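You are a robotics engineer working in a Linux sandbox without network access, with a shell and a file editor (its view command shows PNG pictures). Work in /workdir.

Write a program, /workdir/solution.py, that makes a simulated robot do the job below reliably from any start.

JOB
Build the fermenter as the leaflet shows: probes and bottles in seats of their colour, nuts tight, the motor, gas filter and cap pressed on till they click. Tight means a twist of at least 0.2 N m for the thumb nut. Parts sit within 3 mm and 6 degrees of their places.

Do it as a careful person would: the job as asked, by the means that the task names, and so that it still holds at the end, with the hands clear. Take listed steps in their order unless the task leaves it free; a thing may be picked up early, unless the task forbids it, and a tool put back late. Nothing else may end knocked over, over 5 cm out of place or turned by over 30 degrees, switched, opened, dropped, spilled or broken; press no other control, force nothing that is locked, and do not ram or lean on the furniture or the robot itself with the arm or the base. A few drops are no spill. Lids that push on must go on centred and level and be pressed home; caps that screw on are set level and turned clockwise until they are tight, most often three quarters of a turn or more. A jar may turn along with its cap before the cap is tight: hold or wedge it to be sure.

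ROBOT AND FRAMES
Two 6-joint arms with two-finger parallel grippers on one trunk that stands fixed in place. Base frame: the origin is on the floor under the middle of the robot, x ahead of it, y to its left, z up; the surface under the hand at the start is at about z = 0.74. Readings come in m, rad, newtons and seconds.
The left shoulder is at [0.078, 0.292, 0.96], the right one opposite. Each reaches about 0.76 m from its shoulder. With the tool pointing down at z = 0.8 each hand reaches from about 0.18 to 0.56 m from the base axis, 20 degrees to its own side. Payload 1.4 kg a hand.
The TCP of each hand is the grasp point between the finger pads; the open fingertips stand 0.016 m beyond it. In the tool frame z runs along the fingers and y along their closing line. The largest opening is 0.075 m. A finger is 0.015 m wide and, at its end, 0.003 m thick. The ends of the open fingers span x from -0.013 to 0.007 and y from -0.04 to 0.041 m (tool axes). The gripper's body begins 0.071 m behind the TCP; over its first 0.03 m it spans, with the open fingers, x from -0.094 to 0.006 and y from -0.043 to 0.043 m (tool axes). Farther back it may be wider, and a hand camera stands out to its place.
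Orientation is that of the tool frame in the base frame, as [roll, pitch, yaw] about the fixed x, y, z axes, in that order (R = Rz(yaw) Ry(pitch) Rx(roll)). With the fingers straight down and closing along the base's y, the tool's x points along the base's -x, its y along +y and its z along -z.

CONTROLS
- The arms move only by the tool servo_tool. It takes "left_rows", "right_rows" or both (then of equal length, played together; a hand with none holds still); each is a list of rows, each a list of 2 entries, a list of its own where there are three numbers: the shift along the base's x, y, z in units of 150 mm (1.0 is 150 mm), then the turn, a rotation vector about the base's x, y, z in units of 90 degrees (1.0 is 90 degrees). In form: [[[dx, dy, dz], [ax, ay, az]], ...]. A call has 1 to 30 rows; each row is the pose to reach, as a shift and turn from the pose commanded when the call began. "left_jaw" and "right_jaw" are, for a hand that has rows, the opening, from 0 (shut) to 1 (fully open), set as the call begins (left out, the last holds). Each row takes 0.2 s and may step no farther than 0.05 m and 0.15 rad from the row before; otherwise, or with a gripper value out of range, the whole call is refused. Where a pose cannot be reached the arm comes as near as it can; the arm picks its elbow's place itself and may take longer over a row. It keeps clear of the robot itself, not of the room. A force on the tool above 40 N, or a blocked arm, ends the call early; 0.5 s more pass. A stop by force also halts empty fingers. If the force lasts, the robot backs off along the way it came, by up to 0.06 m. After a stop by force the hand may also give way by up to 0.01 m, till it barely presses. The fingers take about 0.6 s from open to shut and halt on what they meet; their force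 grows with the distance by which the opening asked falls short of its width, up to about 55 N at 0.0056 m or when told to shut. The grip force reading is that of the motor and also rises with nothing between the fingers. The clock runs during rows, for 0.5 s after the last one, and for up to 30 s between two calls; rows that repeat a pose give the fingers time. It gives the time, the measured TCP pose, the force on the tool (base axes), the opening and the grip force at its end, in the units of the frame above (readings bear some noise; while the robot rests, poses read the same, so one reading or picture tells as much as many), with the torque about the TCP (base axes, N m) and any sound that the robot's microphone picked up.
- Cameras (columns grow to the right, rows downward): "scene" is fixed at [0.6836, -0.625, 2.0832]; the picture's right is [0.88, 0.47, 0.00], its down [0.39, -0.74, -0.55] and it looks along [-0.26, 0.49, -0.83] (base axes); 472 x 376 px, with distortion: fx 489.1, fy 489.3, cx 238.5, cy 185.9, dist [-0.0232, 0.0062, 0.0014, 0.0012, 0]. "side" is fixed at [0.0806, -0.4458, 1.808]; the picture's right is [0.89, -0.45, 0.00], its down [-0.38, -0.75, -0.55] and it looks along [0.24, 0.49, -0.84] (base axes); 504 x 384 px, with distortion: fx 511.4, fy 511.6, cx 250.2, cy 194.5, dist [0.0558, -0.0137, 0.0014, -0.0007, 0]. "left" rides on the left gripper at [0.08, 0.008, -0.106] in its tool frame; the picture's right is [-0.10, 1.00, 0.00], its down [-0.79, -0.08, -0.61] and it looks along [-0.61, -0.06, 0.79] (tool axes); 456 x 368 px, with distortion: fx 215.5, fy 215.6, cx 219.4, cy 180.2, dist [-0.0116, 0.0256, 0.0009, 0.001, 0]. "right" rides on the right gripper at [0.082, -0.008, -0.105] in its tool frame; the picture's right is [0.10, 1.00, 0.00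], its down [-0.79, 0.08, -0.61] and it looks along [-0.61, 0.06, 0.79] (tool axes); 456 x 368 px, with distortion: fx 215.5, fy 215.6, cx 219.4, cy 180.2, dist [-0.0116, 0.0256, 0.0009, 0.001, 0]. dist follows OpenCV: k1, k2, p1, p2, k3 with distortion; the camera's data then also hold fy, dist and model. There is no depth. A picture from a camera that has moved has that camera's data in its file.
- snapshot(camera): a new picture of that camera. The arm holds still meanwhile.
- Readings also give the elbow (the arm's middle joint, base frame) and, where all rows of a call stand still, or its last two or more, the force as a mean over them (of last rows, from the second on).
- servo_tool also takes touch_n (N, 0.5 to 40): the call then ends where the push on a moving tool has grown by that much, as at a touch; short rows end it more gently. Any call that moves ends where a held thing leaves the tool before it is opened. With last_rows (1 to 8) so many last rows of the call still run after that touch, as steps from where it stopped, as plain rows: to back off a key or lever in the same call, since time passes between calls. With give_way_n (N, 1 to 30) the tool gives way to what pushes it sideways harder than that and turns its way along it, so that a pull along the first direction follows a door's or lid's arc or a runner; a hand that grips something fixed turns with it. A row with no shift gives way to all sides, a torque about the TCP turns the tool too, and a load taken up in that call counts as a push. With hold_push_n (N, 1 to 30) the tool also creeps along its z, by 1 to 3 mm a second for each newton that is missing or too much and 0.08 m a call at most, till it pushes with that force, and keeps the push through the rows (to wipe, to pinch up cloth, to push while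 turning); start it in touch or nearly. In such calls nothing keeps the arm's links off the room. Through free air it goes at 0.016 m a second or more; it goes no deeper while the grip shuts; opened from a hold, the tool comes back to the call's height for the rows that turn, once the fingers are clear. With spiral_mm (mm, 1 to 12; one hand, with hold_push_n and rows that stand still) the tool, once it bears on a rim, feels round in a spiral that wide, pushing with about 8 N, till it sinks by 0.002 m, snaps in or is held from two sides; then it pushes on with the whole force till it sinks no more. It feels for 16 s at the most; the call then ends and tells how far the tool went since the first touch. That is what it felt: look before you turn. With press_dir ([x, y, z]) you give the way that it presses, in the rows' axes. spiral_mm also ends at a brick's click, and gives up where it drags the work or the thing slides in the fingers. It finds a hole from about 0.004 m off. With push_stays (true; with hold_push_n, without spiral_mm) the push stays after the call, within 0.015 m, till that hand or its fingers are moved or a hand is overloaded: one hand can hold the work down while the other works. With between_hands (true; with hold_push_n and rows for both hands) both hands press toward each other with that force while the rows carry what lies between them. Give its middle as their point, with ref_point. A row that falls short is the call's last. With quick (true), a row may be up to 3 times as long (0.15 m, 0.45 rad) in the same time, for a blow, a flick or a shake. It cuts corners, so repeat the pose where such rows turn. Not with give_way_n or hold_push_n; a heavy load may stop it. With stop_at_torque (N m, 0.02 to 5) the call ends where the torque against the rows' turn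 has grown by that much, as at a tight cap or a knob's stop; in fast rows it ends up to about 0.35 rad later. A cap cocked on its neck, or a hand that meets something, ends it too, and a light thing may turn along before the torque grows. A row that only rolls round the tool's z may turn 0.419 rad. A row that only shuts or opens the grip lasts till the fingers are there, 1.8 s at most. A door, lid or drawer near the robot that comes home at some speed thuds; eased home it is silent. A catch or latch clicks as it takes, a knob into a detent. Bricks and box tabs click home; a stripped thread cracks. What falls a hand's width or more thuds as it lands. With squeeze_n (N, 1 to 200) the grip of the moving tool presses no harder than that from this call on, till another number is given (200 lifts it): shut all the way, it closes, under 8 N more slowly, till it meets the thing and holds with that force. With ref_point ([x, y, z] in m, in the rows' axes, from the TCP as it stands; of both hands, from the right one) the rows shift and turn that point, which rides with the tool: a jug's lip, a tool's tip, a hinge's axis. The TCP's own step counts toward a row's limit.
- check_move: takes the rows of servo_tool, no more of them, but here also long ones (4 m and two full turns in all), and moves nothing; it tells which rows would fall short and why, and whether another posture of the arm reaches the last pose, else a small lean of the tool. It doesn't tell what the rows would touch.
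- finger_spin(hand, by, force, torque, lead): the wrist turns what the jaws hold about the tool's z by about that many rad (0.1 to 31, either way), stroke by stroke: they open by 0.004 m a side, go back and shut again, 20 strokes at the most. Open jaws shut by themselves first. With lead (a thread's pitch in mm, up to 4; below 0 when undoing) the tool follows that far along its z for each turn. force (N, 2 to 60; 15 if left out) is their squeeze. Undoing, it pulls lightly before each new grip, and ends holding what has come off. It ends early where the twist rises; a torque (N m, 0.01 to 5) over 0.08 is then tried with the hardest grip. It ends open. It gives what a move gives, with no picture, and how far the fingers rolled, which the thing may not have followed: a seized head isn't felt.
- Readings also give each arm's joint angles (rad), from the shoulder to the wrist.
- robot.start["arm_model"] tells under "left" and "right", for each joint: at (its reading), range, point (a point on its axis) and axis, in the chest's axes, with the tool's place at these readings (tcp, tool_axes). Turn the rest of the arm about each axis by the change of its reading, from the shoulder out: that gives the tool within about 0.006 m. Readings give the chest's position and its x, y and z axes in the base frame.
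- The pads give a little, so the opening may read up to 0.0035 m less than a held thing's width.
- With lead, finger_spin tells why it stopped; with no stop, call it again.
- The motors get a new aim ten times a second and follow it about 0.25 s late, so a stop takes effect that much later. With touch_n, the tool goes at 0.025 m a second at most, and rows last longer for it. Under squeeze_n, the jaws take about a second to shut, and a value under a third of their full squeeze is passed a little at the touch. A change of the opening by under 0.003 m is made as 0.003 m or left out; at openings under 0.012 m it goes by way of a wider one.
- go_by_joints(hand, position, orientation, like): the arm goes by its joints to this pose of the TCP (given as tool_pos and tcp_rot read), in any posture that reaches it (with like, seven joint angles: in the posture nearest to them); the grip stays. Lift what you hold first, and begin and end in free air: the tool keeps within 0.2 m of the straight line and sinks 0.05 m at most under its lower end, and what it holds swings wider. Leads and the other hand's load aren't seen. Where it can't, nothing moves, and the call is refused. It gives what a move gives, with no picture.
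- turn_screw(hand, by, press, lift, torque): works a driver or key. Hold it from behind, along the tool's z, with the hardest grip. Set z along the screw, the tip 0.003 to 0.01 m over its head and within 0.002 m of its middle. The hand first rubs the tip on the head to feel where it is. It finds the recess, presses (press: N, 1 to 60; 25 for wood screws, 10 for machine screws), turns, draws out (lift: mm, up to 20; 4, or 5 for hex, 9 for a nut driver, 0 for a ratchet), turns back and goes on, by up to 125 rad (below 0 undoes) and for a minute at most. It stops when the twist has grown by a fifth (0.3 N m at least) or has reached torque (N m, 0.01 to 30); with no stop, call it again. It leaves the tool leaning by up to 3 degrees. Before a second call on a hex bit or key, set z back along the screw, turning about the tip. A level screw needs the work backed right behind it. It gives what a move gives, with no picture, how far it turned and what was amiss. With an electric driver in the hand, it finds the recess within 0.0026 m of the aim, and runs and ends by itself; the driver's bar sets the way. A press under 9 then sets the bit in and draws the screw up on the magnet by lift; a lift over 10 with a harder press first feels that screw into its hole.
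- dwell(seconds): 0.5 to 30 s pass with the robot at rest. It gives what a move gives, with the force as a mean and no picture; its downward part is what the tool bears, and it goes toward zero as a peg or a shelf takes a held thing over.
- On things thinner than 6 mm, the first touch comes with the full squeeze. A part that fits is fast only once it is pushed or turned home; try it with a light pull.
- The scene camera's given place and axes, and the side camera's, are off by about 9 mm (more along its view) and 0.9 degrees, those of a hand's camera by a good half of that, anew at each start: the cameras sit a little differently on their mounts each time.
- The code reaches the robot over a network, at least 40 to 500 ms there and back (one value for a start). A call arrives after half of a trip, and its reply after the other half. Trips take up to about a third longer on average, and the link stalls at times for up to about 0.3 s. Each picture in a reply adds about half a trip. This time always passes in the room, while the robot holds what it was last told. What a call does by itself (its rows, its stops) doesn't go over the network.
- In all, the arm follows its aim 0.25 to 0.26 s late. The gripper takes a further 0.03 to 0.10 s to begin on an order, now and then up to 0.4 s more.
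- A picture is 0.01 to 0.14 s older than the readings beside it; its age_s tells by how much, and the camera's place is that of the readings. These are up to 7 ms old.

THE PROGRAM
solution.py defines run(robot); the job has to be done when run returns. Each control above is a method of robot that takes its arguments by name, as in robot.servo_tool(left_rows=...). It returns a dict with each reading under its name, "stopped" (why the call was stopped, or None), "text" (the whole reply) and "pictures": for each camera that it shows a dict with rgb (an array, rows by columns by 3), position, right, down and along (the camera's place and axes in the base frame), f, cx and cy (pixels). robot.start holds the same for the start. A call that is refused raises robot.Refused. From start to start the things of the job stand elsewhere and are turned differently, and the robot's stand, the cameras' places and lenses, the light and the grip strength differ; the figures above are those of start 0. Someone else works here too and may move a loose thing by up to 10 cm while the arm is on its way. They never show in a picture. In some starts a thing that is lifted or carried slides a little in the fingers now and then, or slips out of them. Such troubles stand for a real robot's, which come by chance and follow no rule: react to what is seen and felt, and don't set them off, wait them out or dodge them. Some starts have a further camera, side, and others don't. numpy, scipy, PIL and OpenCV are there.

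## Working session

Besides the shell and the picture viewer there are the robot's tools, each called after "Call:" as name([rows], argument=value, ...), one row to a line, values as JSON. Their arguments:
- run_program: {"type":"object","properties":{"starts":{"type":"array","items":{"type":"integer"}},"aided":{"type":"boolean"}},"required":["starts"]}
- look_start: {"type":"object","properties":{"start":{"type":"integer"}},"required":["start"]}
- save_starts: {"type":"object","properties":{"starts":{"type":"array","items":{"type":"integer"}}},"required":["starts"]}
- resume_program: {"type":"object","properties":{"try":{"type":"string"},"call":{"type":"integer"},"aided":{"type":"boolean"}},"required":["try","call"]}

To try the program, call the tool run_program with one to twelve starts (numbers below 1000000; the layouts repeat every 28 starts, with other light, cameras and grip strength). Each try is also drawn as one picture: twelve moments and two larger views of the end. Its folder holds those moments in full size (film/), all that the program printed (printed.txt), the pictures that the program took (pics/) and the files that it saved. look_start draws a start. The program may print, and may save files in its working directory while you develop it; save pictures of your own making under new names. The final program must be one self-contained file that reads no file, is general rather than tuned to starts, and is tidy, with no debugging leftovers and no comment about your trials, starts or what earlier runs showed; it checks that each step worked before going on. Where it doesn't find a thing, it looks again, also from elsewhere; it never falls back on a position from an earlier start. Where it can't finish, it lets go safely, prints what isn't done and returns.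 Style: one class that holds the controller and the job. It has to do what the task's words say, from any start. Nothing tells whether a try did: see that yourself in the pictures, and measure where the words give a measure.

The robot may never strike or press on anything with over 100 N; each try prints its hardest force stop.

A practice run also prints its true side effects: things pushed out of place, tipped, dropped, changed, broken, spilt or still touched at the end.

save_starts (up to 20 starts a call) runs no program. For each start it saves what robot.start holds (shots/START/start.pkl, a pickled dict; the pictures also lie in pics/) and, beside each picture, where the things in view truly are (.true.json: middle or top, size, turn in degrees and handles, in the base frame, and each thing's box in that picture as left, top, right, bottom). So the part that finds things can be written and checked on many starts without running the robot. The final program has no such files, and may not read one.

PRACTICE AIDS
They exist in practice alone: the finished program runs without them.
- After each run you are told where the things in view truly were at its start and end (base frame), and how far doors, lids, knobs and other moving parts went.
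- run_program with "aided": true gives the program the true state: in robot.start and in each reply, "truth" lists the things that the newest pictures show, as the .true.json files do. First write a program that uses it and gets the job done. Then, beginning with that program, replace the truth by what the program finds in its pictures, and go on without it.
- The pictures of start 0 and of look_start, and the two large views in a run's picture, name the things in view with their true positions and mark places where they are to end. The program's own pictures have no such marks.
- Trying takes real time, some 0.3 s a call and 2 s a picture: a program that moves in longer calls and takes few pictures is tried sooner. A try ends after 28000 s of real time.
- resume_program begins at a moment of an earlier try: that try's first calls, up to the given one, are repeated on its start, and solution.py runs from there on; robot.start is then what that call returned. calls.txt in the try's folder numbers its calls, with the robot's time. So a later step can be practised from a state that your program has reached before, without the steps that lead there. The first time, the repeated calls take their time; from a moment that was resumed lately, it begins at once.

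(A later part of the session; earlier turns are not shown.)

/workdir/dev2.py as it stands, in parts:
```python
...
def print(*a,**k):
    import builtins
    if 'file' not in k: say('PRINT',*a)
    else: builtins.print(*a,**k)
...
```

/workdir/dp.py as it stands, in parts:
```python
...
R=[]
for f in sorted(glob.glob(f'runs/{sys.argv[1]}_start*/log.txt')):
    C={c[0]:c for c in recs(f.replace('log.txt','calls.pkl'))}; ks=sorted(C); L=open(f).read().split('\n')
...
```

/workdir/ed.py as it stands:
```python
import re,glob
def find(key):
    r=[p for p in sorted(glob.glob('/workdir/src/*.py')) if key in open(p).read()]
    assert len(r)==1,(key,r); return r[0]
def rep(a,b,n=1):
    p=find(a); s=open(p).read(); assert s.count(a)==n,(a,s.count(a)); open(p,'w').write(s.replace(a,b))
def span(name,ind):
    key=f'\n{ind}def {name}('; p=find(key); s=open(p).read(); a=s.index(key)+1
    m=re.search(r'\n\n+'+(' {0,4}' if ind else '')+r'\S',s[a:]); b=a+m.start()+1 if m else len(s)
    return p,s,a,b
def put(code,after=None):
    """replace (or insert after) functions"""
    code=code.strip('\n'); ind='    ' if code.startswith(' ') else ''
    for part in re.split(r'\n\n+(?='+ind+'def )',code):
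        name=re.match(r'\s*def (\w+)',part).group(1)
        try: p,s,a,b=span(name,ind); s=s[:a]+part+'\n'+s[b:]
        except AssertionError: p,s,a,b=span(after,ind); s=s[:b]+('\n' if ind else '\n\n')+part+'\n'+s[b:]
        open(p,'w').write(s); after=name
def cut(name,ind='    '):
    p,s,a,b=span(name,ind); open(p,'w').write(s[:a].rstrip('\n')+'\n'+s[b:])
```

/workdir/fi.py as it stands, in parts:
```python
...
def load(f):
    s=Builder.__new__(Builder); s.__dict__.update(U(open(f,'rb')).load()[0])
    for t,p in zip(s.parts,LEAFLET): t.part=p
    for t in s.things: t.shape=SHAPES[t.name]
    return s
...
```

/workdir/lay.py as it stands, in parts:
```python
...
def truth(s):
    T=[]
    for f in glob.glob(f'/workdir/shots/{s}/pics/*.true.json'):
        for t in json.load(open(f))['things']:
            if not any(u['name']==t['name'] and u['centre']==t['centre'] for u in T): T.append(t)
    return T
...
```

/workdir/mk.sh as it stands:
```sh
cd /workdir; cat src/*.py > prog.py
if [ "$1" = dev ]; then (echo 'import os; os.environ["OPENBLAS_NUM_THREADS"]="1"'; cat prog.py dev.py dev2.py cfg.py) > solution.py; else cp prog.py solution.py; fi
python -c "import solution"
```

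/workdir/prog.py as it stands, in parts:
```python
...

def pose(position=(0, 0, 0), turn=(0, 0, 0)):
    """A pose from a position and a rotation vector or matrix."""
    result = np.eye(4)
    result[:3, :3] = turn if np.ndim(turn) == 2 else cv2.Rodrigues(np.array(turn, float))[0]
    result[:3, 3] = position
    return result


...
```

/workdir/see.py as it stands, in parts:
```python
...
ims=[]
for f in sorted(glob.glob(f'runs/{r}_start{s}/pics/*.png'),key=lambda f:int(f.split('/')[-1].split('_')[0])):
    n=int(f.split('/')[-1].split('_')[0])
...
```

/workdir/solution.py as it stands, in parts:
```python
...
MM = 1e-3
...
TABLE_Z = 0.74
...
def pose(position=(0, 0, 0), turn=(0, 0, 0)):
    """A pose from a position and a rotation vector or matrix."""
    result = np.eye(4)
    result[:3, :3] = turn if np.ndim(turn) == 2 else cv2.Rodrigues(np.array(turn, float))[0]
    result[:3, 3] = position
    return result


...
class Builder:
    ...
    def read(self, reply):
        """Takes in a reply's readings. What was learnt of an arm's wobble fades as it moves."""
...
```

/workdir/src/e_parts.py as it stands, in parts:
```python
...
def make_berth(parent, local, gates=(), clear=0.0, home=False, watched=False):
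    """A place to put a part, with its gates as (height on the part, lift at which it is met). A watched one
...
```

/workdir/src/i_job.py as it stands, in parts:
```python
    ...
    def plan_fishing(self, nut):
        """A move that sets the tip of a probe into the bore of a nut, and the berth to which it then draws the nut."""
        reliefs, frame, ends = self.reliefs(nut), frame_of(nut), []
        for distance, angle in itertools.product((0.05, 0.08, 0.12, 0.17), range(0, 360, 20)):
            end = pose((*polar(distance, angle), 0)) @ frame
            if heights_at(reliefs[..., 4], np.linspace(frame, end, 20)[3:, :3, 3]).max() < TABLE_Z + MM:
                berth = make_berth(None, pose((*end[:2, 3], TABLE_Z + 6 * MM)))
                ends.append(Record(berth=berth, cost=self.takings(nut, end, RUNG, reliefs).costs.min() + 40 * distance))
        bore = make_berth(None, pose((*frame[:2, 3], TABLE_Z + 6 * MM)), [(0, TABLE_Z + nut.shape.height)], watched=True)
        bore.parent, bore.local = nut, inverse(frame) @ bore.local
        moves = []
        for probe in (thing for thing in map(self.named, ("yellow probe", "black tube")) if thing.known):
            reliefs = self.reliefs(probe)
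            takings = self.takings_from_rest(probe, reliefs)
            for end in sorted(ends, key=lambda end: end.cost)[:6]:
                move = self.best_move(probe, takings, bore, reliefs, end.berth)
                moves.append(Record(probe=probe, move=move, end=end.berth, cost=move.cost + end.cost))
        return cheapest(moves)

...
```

View /workdir/v/a.png

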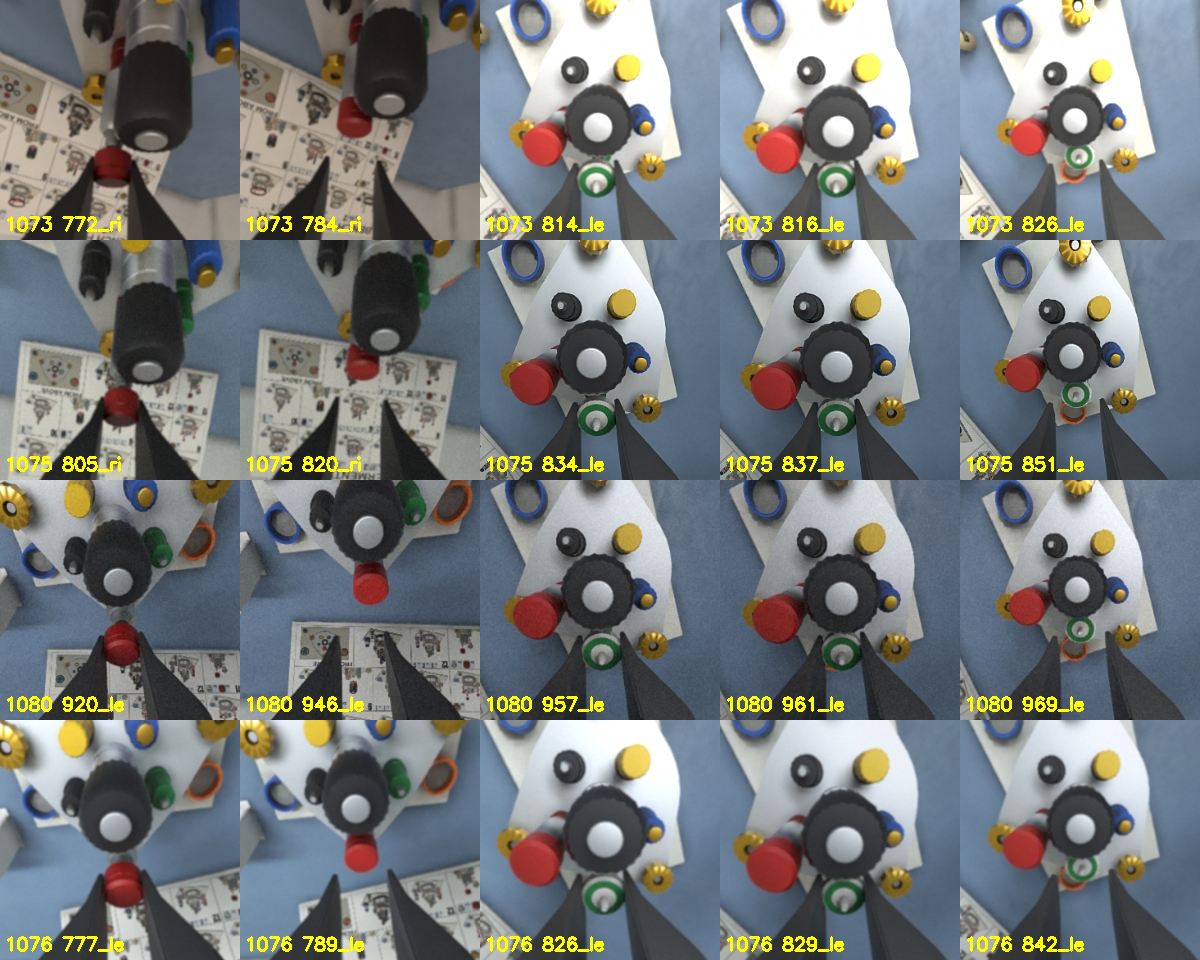

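```bash
cd /workdir && python - <<'E'
from ed import *
import re
rep('''        bore = make_berth(None, pose((*frame[:2, 3], TABLE_Z + 6 * MM)), [(0, TABLE_Z + nut.shape.height)], watched=True)
''','''        mouth = 0, TABLE_Z + nut.shape.height
        bore = make_berth(None, pose((*frame[:2, 3], TABLE_Z + 6 * MM)), [mouth], watched=True)
''')
for f in ('src/i_job.py','src/e_parts.py'):
    s=open(f).read(); s=s.replace('TRIALS','ASIDES'); s=re.sub(r'\btrial(s?)\b',r'attempt\1',s); open(f,'w').write(s)
E
./mk.sh; awk 'length>120{print FILENAME": "FNR": "$0}' solution.py; diff <(cat old/src_run046/*.py) solution.py | grep '^>' ; grep -n -i "trial\|debug\|truth\|open(\|pickle\|print(" solution.py; grep -n "#" solution.py | grep -v "# ---"; grep -c "^class" solution.py; python fi.py runs/045_start1066/stateA.pkl | head -6
python - <<'E'
import ast,re
s=open('/workdir/solution.py').read(); t=ast.parse(s)
names=[n.name for n in ast.walk(t) if isinstance(n,ast.FunctionDef)]+[x.id for n in t.body if isinstance(n,ast.Assign) for g in n.targets for x in ast.walk(g) if isinstance(x,ast.Name)]
print('unused:',[n for n in names if len(re.findall(r'\b'+n+r'\b',s))<2])
E
cp -r src old/src_run047
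```

```text
> ASIDES = np.array([polar(0.55 * np.sqrt(k), 137.5 * k) for k in (0, 0, 1, 0, *range(11))]) * MM
>         mouth = 0, TABLE_Z + nut.shape.height
>         bore = make_berth(None, pose((*frame[:2, 3], TABLE_Z + 6 * MM)), [mouth], watched=True)
>         exits = (self.enter(arm, rest, part.foot, entry, attempt, -1) for attempt in range(len(ASIDES)))
>             entries = (self.enter(arm, berth, *gate, attempt) for attempt in range(len(ASIDES)))
>     def enter(self, arm, berth, height, entry, attempt, way=1):
>         """Tries to get the held part down (or up) through a narrow place. The wrist aims it, in later attempts a
>         aside, contact = ASIDES[attempt] * (1 + self.whim % 1.5), entry + way * berth.felt * (attempt % 2)
>         if way > 0 and attempt % 3 < 2 - (attempt > 2):
>             if attempt in CROSS_CHECKED:
2127:                print(f"{thing.name}: {trouble}")
2256:            print(f"Stopped: {trouble}")
2259:        print("Not done: " + ", ".join(undone) if undone else "The fermenter is built.")
188:# Colours are (log brightness, red against green, blue against yellow), in pictures scaled so that
189:# the table shows TABLE_RGB. For each paint: its colour facing up, facing sideways, and the spread.
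1758:        if part.wall and not is_upright(frame_of(thing)):  # The fingers can only get in from its open end.
2205:        if thing.name == "vessel":  # Its glass shows poorly, but it can only stand flat inside its ring.
1
[ 359.4 -346.7  740. ] 3.6642090452577296
[274.6 -25.8 740. ] 1.0582104033889514
[ 604.4 -335.2  740. ] inf
2.195941925048828
yellow probe right 9.164754214914746 14.476152991723946 [ 25.  -43.3] [ 527.3 -207.5  886.6] tilt 35 hd 15
[[30.2 34.3  inf 10.5  inf  inf  inf  inf  inf  inf  inf  inf  inf  inf  inf  inf  inf  inf  inf  5.3 46.1  inf 33.4 30.5]]
unused: ['__init__']
```

Call:
run_program(starts=[1084,1085,1086,1087,1088,1089,1090,1091,1092,1093,1094,1095])

```text
start 1084: the program ran to its end; ended at 1724 s after 859 calls; force stops 0; side effects: none; picture: runs/047_start1084/film.png
truly, at the start (base frame, m): culture vessel middle [0.498, 0.353, 0.792], turned -61.0 degrees; baffle cage middle [0.458, 0.525, 0.784], turned -22.0 degrees; sealing ring middle [0.326, 0.342, 0.748], turned 4.0 degrees; fermenter head middle [0.266, 0.541, 0.755], turned -92.0 degrees; stirrer middle [0.572, -0.289, 0.812], turned -72.0 degrees; blue acidity probe middle [0.481, -0.238, 0.83], turned -90.0 degrees; yellow temperature probe middle [0.481, -0.148, 0.83], turned -90.0 degrees; black sampling tube middle [0.481, -0.328, 0.823], turned -90.0 degrees; green gas tube middle [0.481, -0.193, 0.827], turned -90.0 degrees; red condenser middle [0.481, -0.283, 0.886], turned -90.0 degrees; acid bottle middle [0.574, -0.358, 0.778], turned 112.0 degrees; alkali bottle middle [0.314, -0.279, 0.778], turned 12.0 degrees; inoculum vial middle [0.217, -0.048, 0.772], turned 85.0 degrees; thumb nut middle [0.227, -0.226, 0.749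], turned -149.0 degrees; thumb nut middle [0.594, -0.12, 0.749], turned -93.0 degrees; thumb nut middle [0.362, -0.078, 0.749], turned -160.0 degrees
truly, at the end (base frame, m): culture vessel middle [0.382, 0.1, 0.807], turned -151.0 degrees; baffle cage middle [0.381, 0.101, 0.804], turned -97.0 degrees; sealing ring middle [0.383, 0.1, 0.856], turned -39.0 degrees; fermenter head middle [0.394, 0.1, 0.879], turned -90.0 degrees; stirrer middle [0.38, 0.101, 0.854], turned -42.0 degrees; blue acidity probe middle [0.352, 0.121, 0.856], turned -121.0 degrees; yellow temperature probe middle [0.351, 0.08, 0.856], turned -105.0 degrees; black sampling tube middle [0.392, 0.066, 0.849], turned -60.0 degrees; green gas tube middle [0.392, 0.134, 0.853], turned -45.0 degrees; red condenser middle [0.417, 0.1, 0.912], turned -61.0 degrees; acid bottle middle [0.436, 0.211, 0.793], turned -109.0 degrees; alkali bottle middle [0.436, -0.011, 0.793], turned -19.0 degrees; inoculum vial middle [0.315, -0.013, 0.787], turned -51.0 degrees; thumb nut middle [0.354, 0.027, 0.883], turned 80.0 degrees; thumb nut middle [0.459, 0.1, 0.883], turned 82.0 degrees; stirrer motor middle [0.38, 0.101, 0.945], turned 155.0 degrees
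acid bottle: stopped in row 5 (right hand): the held thing left the tool; the commanded pose is now the measured one
The fermenter is built.

start 1085: the program ran to its end; ended at 1869 s after 872 calls; force stops 0; side effects: none; picture: runs/047_start1085/film.png
truly, at the start (base frame, m): culture vessel middle [0.56, 0.271, 0.792], turned -170.0 degrees; baffle cage middle [0.601, 0.467, 0.784], turned 52.0 degrees; sealing ring middle [0.353, 0.274, 0.748], turned -88.0 degrees; fermenter head middle [0.329, 0.455, 0.755], turned 173.0 degrees; stirrer middle [0.659, -0.251, 0.812], turned 122.0 degrees; blue acidity probe middle [0.531, -0.288, 0.83], turned -90.0 degrees; yellow temperature probe middle [0.531, -0.198, 0.83], turned -90.0 degrees; black sampling tube middle [0.531, -0.378, 0.823], turned -90.0 degrees; green gas tube middle [0.531, -0.243, 0.827], turned -90.0 degrees; red condenser middle [0.531, -0.333, 0.886], turned -90.0 degrees; acid bottle middle [0.416, -0.282, 0.778], turned 63.0 degrees; alkali bottle middle [0.323, -0.346, 0.778], turned 172.0 degrees; inoculum vial middle [0.384, -0.13, 0.772], turned 37.0 degrees; thumb nut middle [0.441, -0.167, 0.749], turned -58.0 degrees; thumb nut middle [0.418, -0.449, 0.749], turned -6.0 degrees; thumb nut middle [0.353, -0.477, 0.749], turned 69.0 degrees
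truly, at the end (base frame, m): culture vessel middle [0.431, 0.051, 0.807], turned 130.0 degrees; baffle cage middle [0.431, 0.05, 0.804], turned -54.0 degrees; sealing ring middle [0.43, 0.052, 0.856], turned -119.0 degrees; fermenter head middle [0.444, 0.049, 0.879], turned -90.0 degrees; stirrer middle [0.43, 0.049, 0.854], turned 167.0 degrees; blue acidity probe middle [0.401, 0.071, 0.856], turned -31.0 degrees; yellow temperature probe middle [0.402, 0.028, 0.856], turned -59.0 degrees; black sampling tube middle [0.442, 0.015, 0.849], turned -45.0 degrees; green gas tube middle [0.442, 0.083, 0.853], turned -44.0 degrees; red condenser middle [0.467, 0.049, 0.912], turned -72.0 degrees; acid bottle middle [0.485, 0.16, 0.793], turned 123.0 degrees; alkali bottle middle [0.485, -0.06, 0.793], turned 141.0 degrees; inoculum vial middle [0.366, -0.063, 0.787], turned 22.0 degrees; thumb nut middle [0.404, -0.023, 0.883], turned -176.0 degrees; thumb nut middle [0.404, 0.123, 0.883], turned 15.0 degrees; thumb nut middle [0.509, 0.05, 0.883], turned 87.0 degrees
filter: the fingers missed it
The fermenter is built.

start 1086: the program ran to its end; ended at 1579 s after 827 calls; force stops 0; side effects: none; picture: runs/047_start1086/film.png
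truly, at the start (base frame, m): culture vessel middle [0.498, 0.355, 0.792], turned -9.0 degrees; baffle cage middle [0.6, 0.521, 0.784], turned 111.0 degrees; sealing ring middle [0.268, 0.336, 0.748], turned -106.0 degrees; fermenter head middle [0.307, 0.52, 0.755], turned -173.0 degrees; stirrer middle [0.659, -0.312, 0.812], turned -58.0 degrees; blue acidity probe middle [0.481, -0.238, 0.83], turned -90.0 degrees; yellow temperature probe middle [0.481, -0.148, 0.83], turned -90.0 degrees; black sampling tube middle [0.481, -0.328, 0.823], turned -90.0 degrees; green gas tube middle [0.481, -0.193, 0.827], turned -90.0 degrees; red condenser middle [0.481, -0.283, 0.886], turned -90.0 degrees; acid bottle middle [0.227, -0.124, 0.778], turned -108.0 degrees; alkali bottle middle [0.591, -0.172, 0.778], turned -75.0 degrees; inoculum vial middle [0.231, -0.246, 0.772], turned -60.0 degrees; thumb nut middle [0.242, -0.196, 0.749], turned 110.0 degrees; thumb nut middle [0.252, 0.046, 0.749], turned -94.0 degrees; thumb nut middle [0.282, -0.097, 0.749], turned -82.0 degrees
truly, at the end (base frame, m): culture vessel middle [0.38, 0.1, 0.807], turned -85.0 degrees; baffle cage middle [0.38, 0.102, 0.804], turned 49.0 degrees; sealing ring middle [0.38, 0.1, 0.856], turned -91.0 degrees; fermenter head middle [0.395, 0.1, 0.879], turned -90.0 degrees; stirrer middle [0.381, 0.1, 0.854], turned -5.0 degrees; blue acidity probe middle [0.352, 0.122, 0.856], turned -124.0 degrees; yellow temperature probe middle [0.352, 0.079, 0.856], turned -101.0 degrees; black sampling tube middle [0.392, 0.066, 0.849], turned -57.0 degrees; green gas tube middle [0.392, 0.135, 0.853], turned -34.0 degrees; red condenser middle [0.417, 0.1, 0.912], turned -42.0 degrees; acid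 bottle middle [0.435, 0.21, 0.793], turned -94.0 degrees; alkali bottle middle [0.435, -0.01, 0.793], turned -76.0 degrees; inoculum vial middle [0.316, -0.013, 0.787], turned 74.0 degrees; thumb nut middle [0.459, 0.1, 0.883], turned 126.0 degrees; thumb nut middle [0.354, 0.027, 0.883], turned -104.0 degrees; thumb nut middle [0.354, 0.173, 0.883], turned -99.0 degrees
The fermenter is built.

start 1087: the program ran to its end; ended at 1858 s after 853 calls; force stops 0; side effects: none; picture: runs/047_start1087/film.png
truly, at the start (base frame, m): culture vessel middle [0.436, 0.296, 0.792], turned -70.0 degrees; baffle cage middle [0.55, 0.476, 0.784], turned -173.0 degrees; sealing ring middle [0.251, 0.303, 0.748], turned -90.0 degrees; fermenter head middle [0.353, 0.509, 0.755], turned 116.0 degrees; stirrer middle [0.428, -0.428, 0.812], turned 150.0 degrees; blue acidity probe middle [0.481, -0.288, 0.83], turned -90.0 degrees; yellow temperature probe middle [0.481, -0.198, 0.83], turned -90.0 degrees; black sampling tube middle [0.481, -0.378, 0.823], turned -90.0 degrees; green gas tube middle [0.481, -0.243, 0.827], turned -90.0 degrees; red condenser middle [0.481, -0.333, 0.886], turned -90.0 degrees; acid bottle middle [0.645, -0.373, 0.778], turned -93.0 degrees; alkali bottle middle [0.293, -0.159, 0.778], turned 38.0 degrees; inoculum vial middle [0.396, -0.243, 0.772], turned 9.0 degrees; thumb nut middle [0.248, -0.402, 0.749], turned 7.0 degrees; thumb nut middle [0.288, -0.235, 0.749], turned 101.0 degrees; thumb nut middle [0.612, -0.169, 0.749], turned -23.0 degrees
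truly, at the end (base frame, m): culture vessel middle [0.382, 0.05, 0.807], turned -161.0 degrees; baffle cage middle [0.383, 0.05, 0.804], turned 94.0 degrees; sealing ring middle [0.382, 0.05, 0.856], turned -105.0 degrees; fermenter head middle [0.394, 0.049, 0.879], turned -90.0 degrees; stirrer middle [0.38, 0.049, 0.854], turned -179.0 degrees; blue acidity probe middle [0.351, 0.071, 0.856], turned -90.0 degrees; yellow temperature probe middle [0.351, 0.028, 0.856], turned -104.0 degrees; black sampling tube middle [0.392, 0.016, 0.849], turned -30.0 degrees; green gas tube middle [0.391, 0.084, 0.853], turned -46.0 degrees; red condenser middle [0.416, 0.049, 0.912], turned -60.0 degrees; acid bottle middle [0.437, 0.16, 0.793], turned -18.0 degrees; alkali bottle middle [0.435, -0.06, 0.793], turned 23.0 degrees; inoculum vial middle [0.314, -0.063, 0.787], turned 40.0 degrees; thumb nut middle [0.354, -0.023, 0.883], turned 77.0 degrees; thumb nut middle [0.354, 0.123, 0.883], turned -160.0 degrees; thumb nut middle [0.459, 0.05, 0.883], turned -98.0 degrees
nut: it is not where it was
The fermenter is built.

start 1088: the program ran to its end; ended at 1643 s after 904 calls; force stops 0; side effects: none; picture: runs/047_start1088/film.png
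truly, at the start (base frame, m): culture vessel middle [0.508, 0.273, 0.792], turned -107.0 degrees; baffle cage middle [0.645, 0.468, 0.784], turned -102.0 degrees; sealing ring middle [0.345, 0.277, 0.748], turned -82.0 degrees; fermenter head middle [0.357, 0.456, 0.755], turned 178.0 degrees; stirrer middle [0.272, -0.142, 0.812], turned 66.0 degrees; blue acidity probe middle [0.531, -0.288, 0.83], turned -90.0 degrees; yellow temperature probe middle [0.531, -0.198, 0.83], turned -90.0 degrees; black sampling tube middle [0.531, -0.378, 0.823], turned -90.0 degrees; green gas tube middle [0.531, -0.243, 0.827], turned -90.0 degrees; red condenser middle [0.531, -0.333, 0.886], turned -90.0 degrees; acid bottle middle [0.274, -0.275, 0.778], turned 54.0 degrees; alkali bottle middle [0.683, -0.333, 0.778], turned 109.0 degrees; inoculum vial middle [0.587, -0.054, 0.772], turned 107.0 degrees; thumb nut middle [0.648, -0.262, 0.749], turned 141.0 degrees; thumb nut middle [0.395, -0.358, 0.749], turned 40.0 degrees; thumb nut middle [0.427, -0.294, 0.749], turned -144.0 degrees
truly, at the end (base frame, m): culture vessel middle [0.431, 0.049, 0.808], turned -118.0 degrees; baffle cage middle [0.431, 0.049, 0.804], turned -162.0 degrees; sealing ring middle [0.432, 0.05, 0.856], turned -97.0 degrees; fermenter head middle [0.445, 0.05, 0.879], turned -90.0 degrees; stirrer middle [0.431, 0.05, 0.854], turned 96.0 degrees; blue acidity probe middle [0.402, 0.071, 0.856], turned -90.0 degrees; yellow temperature probe middle [0.402, 0.029, 0.856], turned -59.0 degrees; black sampling tube middle [0.442, 0.015, 0.849], turned -45.0 degrees; green gas tube middle [0.443, 0.084, 0.853], turned -30.0 degrees; red condenser middle [0.468, 0.049, 0.912], turned -48.0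 degrees; acid bottle middle [0.486, 0.16, 0.793], turned 83.0 degrees; alkali bottle middle [0.485, -0.06, 0.793], turned 110.0 degrees; inoculum vial middle [0.364, -0.064, 0.787], turned 122.0 degrees; thumb nut middle [0.404, -0.023, 0.883], turned 147.0 degrees; thumb nut middle [0.509, 0.05, 0.883], turned -62.0 degrees; thumb nut middle [0.404, 0.123, 0.884], turned -90.0 degrees
condenser: the fingers missed it
cap: it can't be put there as it is held
The fermenter is built.

start 1089: the program ran to its end; ended at 1608 s after 803 calls; force stops 0; side effects: none; picture: runs/047_start1089/film.png
truly, at the start (base frame, m): culture vessel middle [0.482, 0.286, 0.792], turned -22.0 degrees; baffle cage middle [0.534, 0.495, 0.784], turned 90.0 degrees; sealing ring middle [0.268, 0.277, 0.748], turned -89.0 degrees; fermenter head middle [0.293, 0.442, 0.755], turned -176.0 degrees; stirrer middle [0.405, -0.22, 0.812], turned -100.0 degrees; blue acidity probe middle [0.481, -0.288, 0.83], turned -90.0 degrees; yellow temperature probe middle [0.481, -0.198, 0.83], turned -90.0 degrees; black sampling tube middle [0.481, -0.378, 0.823], turned -90.0 degrees; green gas tube middle [0.481, -0.243, 0.827], turned -90.0 degrees; red condenser middle [0.481, -0.333, 0.886], turned -90.0 degrees; acid bottle middle [0.582, -0.31, 0.778], turned -30.0 degrees; alkali bottle middle [0.574, -0.418, 0.778], turned -11.0 degrees; inoculum vial middle [0.304, -0.314, 0.772], turned 94.0 degrees; thumb nut middle [0.252, 0.018, 0.749], turned 0.0 degrees; thumb nut middle [0.381, -0.279, 0.749], turned -4.0 degrees; thumb nut middle [0.327, -0.254, 0.749], turned 120.0 degrees
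truly, at the end (base frame, m): culture vessel middle [0.381, 0.049, 0.807], turned -83.0 degrees; baffle cage middle [0.381, 0.052, 0.804], turned 30.0 degrees; sealing ring middle [0.381, 0.049, 0.856], turned -104.0 degrees; fermenter head middle [0.395, 0.049, 0.879], turned -90.0 degrees; stirrer middle [0.382, 0.05, 0.854], turned -67.0 degrees; blue acidity probe middle [0.353, 0.071, 0.856], turned 14.0 degrees; yellow temperature probe middle [0.352, 0.029, 0.856], turned -102.0 degrees; black sampling tube middle [0.393, 0.016, 0.849], turned -44.0 degrees; green gas tube middle [0.393, 0.084, 0.853], turned -43.0 degrees; red condenser middle [0.418, 0.05, 0.912], turned 0.0 degrees; acid bottle middle [0.435, 0.16, 0.793], turned 135.0 degrees; alkali bottle middle [0.435, -0.06, 0.793], turned 19.0 degrees; inoculum vial middle [0.315, -0.064, 0.787], turned 35.0 degrees; thumb nut middle [0.354, -0.023, 0.883], turned 17.0 degrees; thumb nut middle [0.354, 0.123, 0.883], turned 12.0 degrees; thumb nut middle [0.459, 0.05, 0.883], turned 21.0 degrees
filter: it can't be put there as it is held
The fermenter is built.

start 1090: the program ran to its end; ended at 1762 s after 894 calls; force stops 0; side effects: none; picture: runs/047_start1090/film.png
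truly, at the start (base frame, m): culture vessel middle [0.489, 0.37, 0.792], turned -84.0 degrees; baffle cage middle [0.6, 0.562, 0.784], turned -56.0 degrees; sealing ring middle [0.263, 0.397, 0.748], turned -99.0 degrees; fermenter head middle [0.338, 0.593, 0.755], turned -6.0 degrees; stirrer middle [0.561, -0.135, 0.812], turned -78.0 degrees; blue acidity probe middle [0.481, -0.188, 0.83], turned -90.0 degrees; yellow temperature probe middle [0.481, -0.098, 0.83], turned -90.0 degrees; black sampling tube middle [0.481, -0.278, 0.823], turned -90.0 degrees; green gas tube middle [0.481, -0.143, 0.827], turned -90.0 degrees; red condenser middle [0.481, -0.233, 0.886], turned -90.0 degrees; acid bottle middle [0.307, -0.071, 0.778], turned 73.0 degrees; alkali bottle middle [0.323, -0.185, 0.778], turned -128.0 degrees; inoculum vial middle [0.419, -0.421, 0.772], turned -13.0 degrees; thumb nut middle [0.373, -0.042, 0.749], turned -87.0 degrees; thumb nut middle [0.221, -0.229, 0.749], turned -3.0 degrees; thumb nut middle [0.391, -0.103, 0.749], turned 94.0 degrees
truly, at the end (base frame, m): culture vessel middle [0.381, 0.149, 0.807], turned -161.0 degrees; baffle cage middle [0.381, 0.149, 0.804], turned -101.0 degrees; sealing ring middle [0.381, 0.149, 0.856], turned -113.0 degrees; fermenter head middle [0.394, 0.15, 0.879], turned -90.0 degrees; stirrer middle [0.38, 0.15, 0.854], turned -2.0 degrees; blue acidity probe middle [0.352, 0.171, 0.856], turned -75.0 degrees; yellow temperature probe middle [0.352, 0.129, 0.856], turned -75.0 degrees; black sampling tube middle [0.391, 0.116, 0.849], turned 0.0 degrees; green gas tube middle [0.391, 0.184, 0.853], turned -121.0 degrees; red condenser middle [0.416, 0.15, 0.912], turned -47.0 degrees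; acid bottle middle [0.436, 0.26, 0.793], turned 133.0 degrees; alkali bottle middle [0.436, 0.041, 0.793], turned -113.0 degrees; inoculum vial middle [0.315, 0.037, 0.787], turned 168.0 degrees; thumb nut middle [0.459, 0.15, 0.883], turned 130.0 degrees; thumb nut middle [0.354, 0.077, 0.883], turned -48.0 degrees; thumb nut middle [0.354, 0.223, 0.883], turned 168.0 degrees
vessel: it is not where it was
The fermenter is built.

start 1091: the program ran to its end; ended at 1640 s after 815 calls; force stops 0; side effects: none; picture: runs/047_start1091/film.png
truly, at the start (base frame, m): culture vessel middle [0.474, 0.375, 0.792], turned 167.0 degrees; baffle cage middle [0.458, 0.646, 0.784], turned 73.0 degrees; sealing ring middle [0.285, 0.407, 0.748], turned -105.0 degrees; fermenter head middle [0.244, 0.606, 0.755], turned 104.0 degrees; stirrer middle [0.499, -0.052, 0.812], turned -142.0 degrees; blue acidity probe middle [0.431, -0.188, 0.83], turned -90.0 degrees; yellow temperature probe middle [0.431, -0.098, 0.83], turned -90.0 degrees; black sampling tube middle [0.431, -0.278, 0.823], turned -90.0 degrees; green gas tube middle [0.431, -0.143, 0.827], turned -90.0 degrees; red condenser middle [0.431, -0.233, 0.886], turned -90.0 degrees; acid bottle middle [0.3, -0.106, 0.778], turned -97.0 degrees; alkali bottle middle [0.226, -0.327, 0.778], turned 76.0 degrees; inoculum vial middle [0.323, -0.277, 0.772], turned -83.0 degrees; thumb nut middle [0.334, -0.048, 0.749], turned 143.0 degrees; thumb nut middle [0.176, 0.092, 0.749], turned -102.0 degrees; thumb nut middle [0.235, -0.091, 0.749], turned 170.0 degrees
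truly, at the end (base frame, m): culture vessel middle [0.331, 0.149, 0.807], turned 93.0 degrees; baffle cage middle [0.331, 0.149, 0.804], turned -47.0 degrees; sealing ring middle [0.331, 0.15, 0.856], turned 180.0 degrees; fermenter head middle [0.344, 0.15, 0.879], turned -90.0 degrees; stirrer middle [0.33, 0.15, 0.854], turned -126.0 degrees; blue acidity probe middle [0.301, 0.17, 0.856], turned -63.0 degrees; yellow temperature probe middle [0.301, 0.129, 0.856], turned -75.0 degrees; black sampling tube middle [0.342, 0.116, 0.849], turned -46.0 degrees; green gas tube middle [0.342, 0.184, 0.853], turned -44.0 degrees; red condenser middle [0.366, 0.15, 0.912], turned -38.0 degrees; acid bottle middle [0.386, 0.259, 0.793], turned -7.0 degrees; alkali bottle middle [0.385, 0.041, 0.793], turned 32.0 degrees; inoculum vial middle [0.265, 0.037, 0.787], turned 127.0 degrees; thumb nut middle [0.409, 0.15, 0.883], turned -175.0 degrees; thumb nut middle [0.304, 0.223, 0.883], turned 177.0 degrees; thumb nut middle [0.304, 0.077, 0.883], turned 40.0 degrees
The fermenter is built.

start 1092: the program ran to its end; ended at 1638 s after 831 calls; force stops 0; side effects: none; picture: runs/047_start1092/film.png
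truly, at the start (base frame, m): culture vessel middle [0.447, 0.425, 0.792], turned -85.0 degrees; baffle cage middle [0.528, 0.635, 0.784], turned 178.0 degrees; sealing ring middle [0.282, 0.447, 0.748], turned -102.0 degrees; fermenter head middle [0.351, 0.723, 0.755], turned 177.0 degrees; stirrer middle [0.256, -0.122, 0.812], turned 76.0 degrees; blue acidity probe middle [0.481, -0.138, 0.83], turned -90.0 degrees; yellow temperature probe middle [0.481, -0.048, 0.83], turned -90.0 degrees; black sampling tube middle [0.481, -0.228, 0.823], turned -90.0 degrees; green gas tube middle [0.481, -0.093, 0.827], turned -90.0 degrees; red condenser middle [0.481, -0.183, 0.886], turned -90.0 degrees; acid bottle middle [0.394, -0.255, 0.778], turned -55.0 degrees; alkali bottle middle [0.347, -0.189, 0.778], turned -173.0 degrees; inoculum vial middle [0.3, -0.053, 0.772], turned -94.0 degrees; thumb nut middle [0.389, -0.009, 0.749], turned -164.0 degrees; thumb nut middle [0.273, -0.011, 0.749], turned 180.0 degrees; thumb nut middle [0.219, -0.237, 0.749], turned -95.0 degrees
truly, at the end (base frame, m): culture vessel middle [0.38, 0.2, 0.807], turned -130.0 degrees; baffle cage middle [0.38, 0.2, 0.804], turned 117.0 degrees; sealing ring middle [0.381, 0.199, 0.856], turned -163.0 degrees; fermenter head middle [0.394, 0.2, 0.879], turned -90.0 degrees; stirrer middle [0.38, 0.2, 0.854], turned 122.0 degrees; blue acidity probe middle [0.352, 0.222, 0.856], turned -62.0 degrees; yellow temperature probe middle [0.352, 0.179, 0.856], turned -1.0 degrees; black sampling tube middle [0.392, 0.166, 0.849], turned -31.0 degrees; green gas tube middle [0.392, 0.234, 0.853], turned 15.0 degrees; red condenser middle [0.417, 0.2, 0.912], turned -76.0 degrees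; acid bottle middle [0.436, 0.311, 0.793], turned -41.0 degrees; alkali bottle middle [0.435, 0.09, 0.793], turned -143.0 degrees; inoculum vial middle [0.315, 0.087, 0.787], turned -65.0 degrees; thumb nut middle [0.459, 0.2, 0.883], turned 178.0 degrees; thumb nut middle [0.354, 0.273, 0.883], turned -132.0 degrees; thumb nut middle [0.354, 0.127, 0.883], turned -177.0 degrees
ring: it is not where it was
condenser: it can't be put there as it is held
condenser: the fingers missed it
The fermenter is built.

start 1093: the program ran to its end; ended at 1922 s after 836 calls; force stops 0; side effects: none; picture: runs/047_start1093/film.png
truly, at the start (base frame, m): culture vessel middle [0.499, 0.446, 0.792], turned -151.0 degrees; baffle cage middle [0.497, 0.604, 0.784], turned -101.0 degrees; sealing ring middle [0.249, 0.385, 0.748], turned -91.0 degrees; fermenter head middle [0.281, 0.553, 0.755], turned -176.0 degrees; stirrer middle [0.343, -0.023, 0.812], turned -168.0 degrees; blue acidity probe middle [0.481, -0.188, 0.83], turned -90.0 degrees; yellow temperature probe middle [0.481, -0.098, 0.83], turned -90.0 degrees; black sampling tube middle [0.481, -0.278, 0.823], turned -90.0 degrees; green gas tube middle [0.481, -0.143, 0.827], turned -90.0 degrees; red condenser middle [0.481, -0.233, 0.886], turned -90.0 degrees; acid bottle middle [0.389, -0.128, 0.778], turned 41.0 degrees; alkali bottle middle [0.618, -0.233, 0.778], turned 96.0 degrees; inoculum vial middle [0.271, -0.216, 0.772], turned 88.0 degrees; thumb nut middle [0.289, -0.168, 0.749], turned -127.0 degrees; thumb nut middle [0.223, -0.004, 0.749], turned 132.0 degrees; thumb nut middle [0.588, -0.3, 0.749], turned -123.0 degrees
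truly, at the end (base frame, m): culture vessel middle [0.381, 0.151, 0.807], turned 120.0 degrees; baffle cage middle [0.38, 0.15, 0.804], turned 172.0 degrees; sealing ring middle [0.381, 0.15, 0.856], turned -91.0 degrees; fermenter head middle [0.394, 0.15, 0.879], turned -90.0 degrees; stirrer middle [0.381, 0.15, 0.854], turned -154.0 degrees; blue acidity probe middle [0.352, 0.171, 0.856], turned -61.0 degrees; yellow temperature probe middle [0.352, 0.129, 0.856], turned -60.0 degrees; black sampling tube middle [0.392, 0.115, 0.849], turned -46.0 degrees; green gas tube middle [0.392, 0.184, 0.853], turned -121.0 degrees; red condenser middle [0.417, 0.15, 0.912], turned -58.0 degrees; acid bottle middle [0.436, 0.261, 0.793], turned 71.0 degrees; alkali bottle middle [0.435, 0.04, 0.793], turned 96.0 degrees; inoculum vial middle [0.316, 0.037, 0.787], turned 178.0 degrees; thumb nut middle [0.459, 0.15, 0.883], turned -141.0 degrees; thumb nut middle [0.354, 0.223, 0.883], turned -152.0 degrees; thumb nut middle [0.354, 0.077, 0.883], turned -99.0 degrees
cage: it is not where it was
The fermenter is built.

start 1094: the program ran to its end; ended at 2214 s after 969 calls; force stops 0; side effects: none; picture: runs/047_start1094/film.png
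truly, at the start (base frame, m): culture vessel middle [0.487, 0.347, 0.792], turned 0.0 degrees; baffle cage middle [0.62, 0.384, 0.784], turned -89.0 degrees; sealing ring middle [0.324, 0.268, 0.748], turned -91.0 degrees; fermenter head middle [0.43, 0.539, 0.755], turned -99.0 degrees; stirrer middle [0.608, -0.188, 0.812], turned 63.0 degrees; blue acidity probe middle [0.531, -0.288, 0.83], turned -90.0 degrees; yellow temperature probe middle [0.531, -0.198, 0.83], turned -90.0 degrees; black sampling tube middle [0.531, -0.378, 0.823], turned -90.0 degrees; green gas tube middle [0.531, -0.243, 0.827], turned -90.0 degrees; red condenser middle [0.531, -0.333, 0.886], turned -90.0 degrees; acid bottle middle [0.291, -0.305, 0.778], turned 18.0 degrees; alkali bottle middle [0.323, -0.151, 0.778], turned -174.0 degrees; inoculum vial middle [0.453, -0.158, 0.772], turned 44.0 degrees; thumb nut middle [0.358, -0.338, 0.749], turned 178.0 degrees; thumb nut middle [0.605, -0.327, 0.749], turned -30.0 degrees; thumb nut middle [0.275, -0.018, 0.749], turned -116.0 degrees
truly, at the end (base frame, m): culture vessel middle [0.431, 0.049, 0.807], turned -63.0 degrees; baffle cage middle [0.43, 0.05, 0.804], turned -135.0 degrees; sealing ring middle [0.432, 0.049, 0.856], turned -137.0 degrees; fermenter head middle [0.444, 0.05, 0.879], turned -91.0 degrees; stirrer middle [0.43, 0.05, 0.854], turned 123.0 degrees; blue acidity probe middle [0.402, 0.072, 0.856], turned -90.0 degrees; yellow temperature probe middle [0.401, 0.029, 0.856], turned -76.0 degrees; black sampling tube middle [0.442, 0.016, 0.849], turned -46.0 degrees; green gas tube middle [0.443, 0.084, 0.853], turned -31.0 degrees; red condenser middle [0.467, 0.05, 0.912], turned -47.0 degrees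; acid bottle middle [0.485, 0.16, 0.793], turned 48.0 degrees; alkali bottle middle [0.485, -0.06, 0.793], turned 125.0 degrees; inoculum vial middle [0.365, -0.062, 0.787], turned -151.0 degrees; thumb nut middle [0.404, 0.123, 0.883], turned -160.0 degrees; thumb nut middle [0.404, -0.023, 0.883], turned -2.0 degrees; thumb nut middle [0.509, 0.05, 0.883], turned -143.0 degrees
cage: it is not where it was
The fermenter is built.

start 1095: the program ran to its end; ended at 1608 s after 830 calls; force stops 0; side effects: none; picture: runs/047_start1095/film.png
truly, at the start (base frame, m): culture vessel middle [0.451, 0.312, 0.792], turned -94.0 degrees; baffle cage middle [0.654, 0.393, 0.784], turned 46.0 degrees; sealing ring middle [0.251, 0.277, 0.748], turned -91.0 degrees; fermenter head middle [0.342, 0.495, 0.755], turned -155.0 degrees; stirrer middle [0.531, -0.095, 0.812], turned -7.0 degrees; blue acidity probe middle [0.481, -0.288, 0.83], turned -90.0 degrees; yellow temperature probe middle [0.481, -0.198, 0.83], turned -90.0 degrees; black sampling tube middle [0.481, -0.378, 0.823], turned -90.0 degrees; green gas tube middle [0.481, -0.243, 0.827], turned -90.0 degrees; red condenser middle [0.481, -0.333, 0.886], turned -90.0 degrees; acid bottle middle [0.345, -0.217, 0.778], turned -15.0 degrees; alkali bottle middle [0.588, -0.374, 0.778], turned 67.0 degrees; inoculum vial middle [0.528, -0.011, 0.772], turned -175.0 degrees; thumb nut middle [0.311, -0.375, 0.749], turned 180.0 degrees; thumb nut middle [0.214, 0.047, 0.749], turned -164.0 degrees; thumb nut middle [0.237, -0.067, 0.749], turned 0.0 degrees
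truly, at the end (base frame, m): culture vessel middle [0.381, 0.051, 0.807], turned -156.0 degrees; baffle cage middle [0.381, 0.053, 0.804], turned -18.0 degrees; sealing ring middle [0.382, 0.052, 0.856], turned -167.0 degrees; fermenter head middle [0.394, 0.05, 0.879], turned -90.0 degrees; stirrer middle [0.38, 0.05, 0.854], turned 9.0 degrees; blue acidity probe middle [0.352, 0.072, 0.856], turned -75.0 degrees; yellow temperature probe middle [0.351, 0.029, 0.856], turned -105.0 degrees; black sampling tube middle [0.392, 0.015, 0.849], turned -43.0 degrees; green gas tube middle [0.393, 0.084, 0.853], turned -45.0 degrees; red condenser middle [0.417, 0.05, 0.912], turned -15.0 degrees; acid bottle middle [0.436, 0.159, 0.793], turned -1.0 degrees; alkali bottle middle [0.435, -0.06, 0.793], turned 127.0 degrees; inoculum vial middle [0.315, -0.064, 0.787], turned -174.0 degrees; thumb nut middle [0.354, 0.123, 0.883], turned -86.0 degrees; thumb nut middle [0.354, -0.023, 0.883], turned 89.0 degrees; thumb nut middle [0.459, 0.05, 0.883], turned -4.0 degrees
The fermenter is built.
```

```bash
cd /workdir; cat > endfil.py <<'E'
"""endfil.py run: the picture taken as the filter is let go (last one with the filter's seat just beyond the fingers)"""
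import sys,glob,cv2,json,numpy as np
from lay import truth
ims=[]
for d in sorted(glob.glob(f'runs/{sys.argv[1]}_start*')):
    s=int(d.split('start')[-1]); B=np.array([t for t in truth(s%28) if 'yellow' in t['name']][0]['centre'][:2])+(-.1,.248)
    p=np.r_[B+(.011,.034),.935]
    for k,f in enumerate(sorted(glob.glob(d+'/pics/*.png'),key=lambda f:-int(f.split('/')[-1].split('_')[0]))):
        c=json.load(open(f[:-3]+'json')); v=p-c['position']; D=v@c['along']
        if not .1<D<.22: continue
        u=c['cx']+c['f']*(v@c['right'])/D; w=c['cy']+c['f']*(v@c['down'])/D
        if abs(u-219)<30 and 90<w<185: break
    im=cv2.resize(cv2.imread(f)[20:220,120:320],(320,320),interpolation=cv2.INTER_CUBIC); cv2.putText(im,f'{s} -{k}',(4,18),0,.6,(0,255,255),2); ims.append(im)
while len(ims)%4: ims.append(0*ims[0])
cv2.imwrite('v/a.png',np.vstack([np.hstack(ims[i:i+4]) for i in range(0,len(ims),4)]))
E
python endfil.py 047; grep -n "centre'" -A4 dev2.py | head -20; grep -h "CENTRED" runs/0[34]*/log.txt | cut -c1-260 | tail -40
```

```text
4:    c=apply(frame_of(thing),(0,0,thing.shape.height/2)); t=min(T,key=lambda t:length(c-t['centre']))
5:    return f"TRUE {(np.array(t['handles'][0] if thing.name=='head' and 0 else t['centre'])-D.B)*1e3} z {np.array(t['foot_top_z'])*1e3-740} tilt {t['tilt']} yaw {t['yaw']} est {apply(inverse(frame_of(s.base)),c)*1e3}"
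6-def att(T): z=T[:3,2]; return f'{T[:3,3]*1e3} tilt {np.arccos(-z[2])/DEG:.0f} hd {np.arctan2(-T[0,1],T[1,1])/DEG:.0f}'
7-def six(T): return f'{T[:3,3]*1e3}{rotation_vector(T)*1e3}'
8-def arm_state(a): return f'op {a.opening*1e3:.1f} F {np.array(D.reply[a.name+"_ft_force"])} M {a.moment}'
9-@patch('prepare')
```

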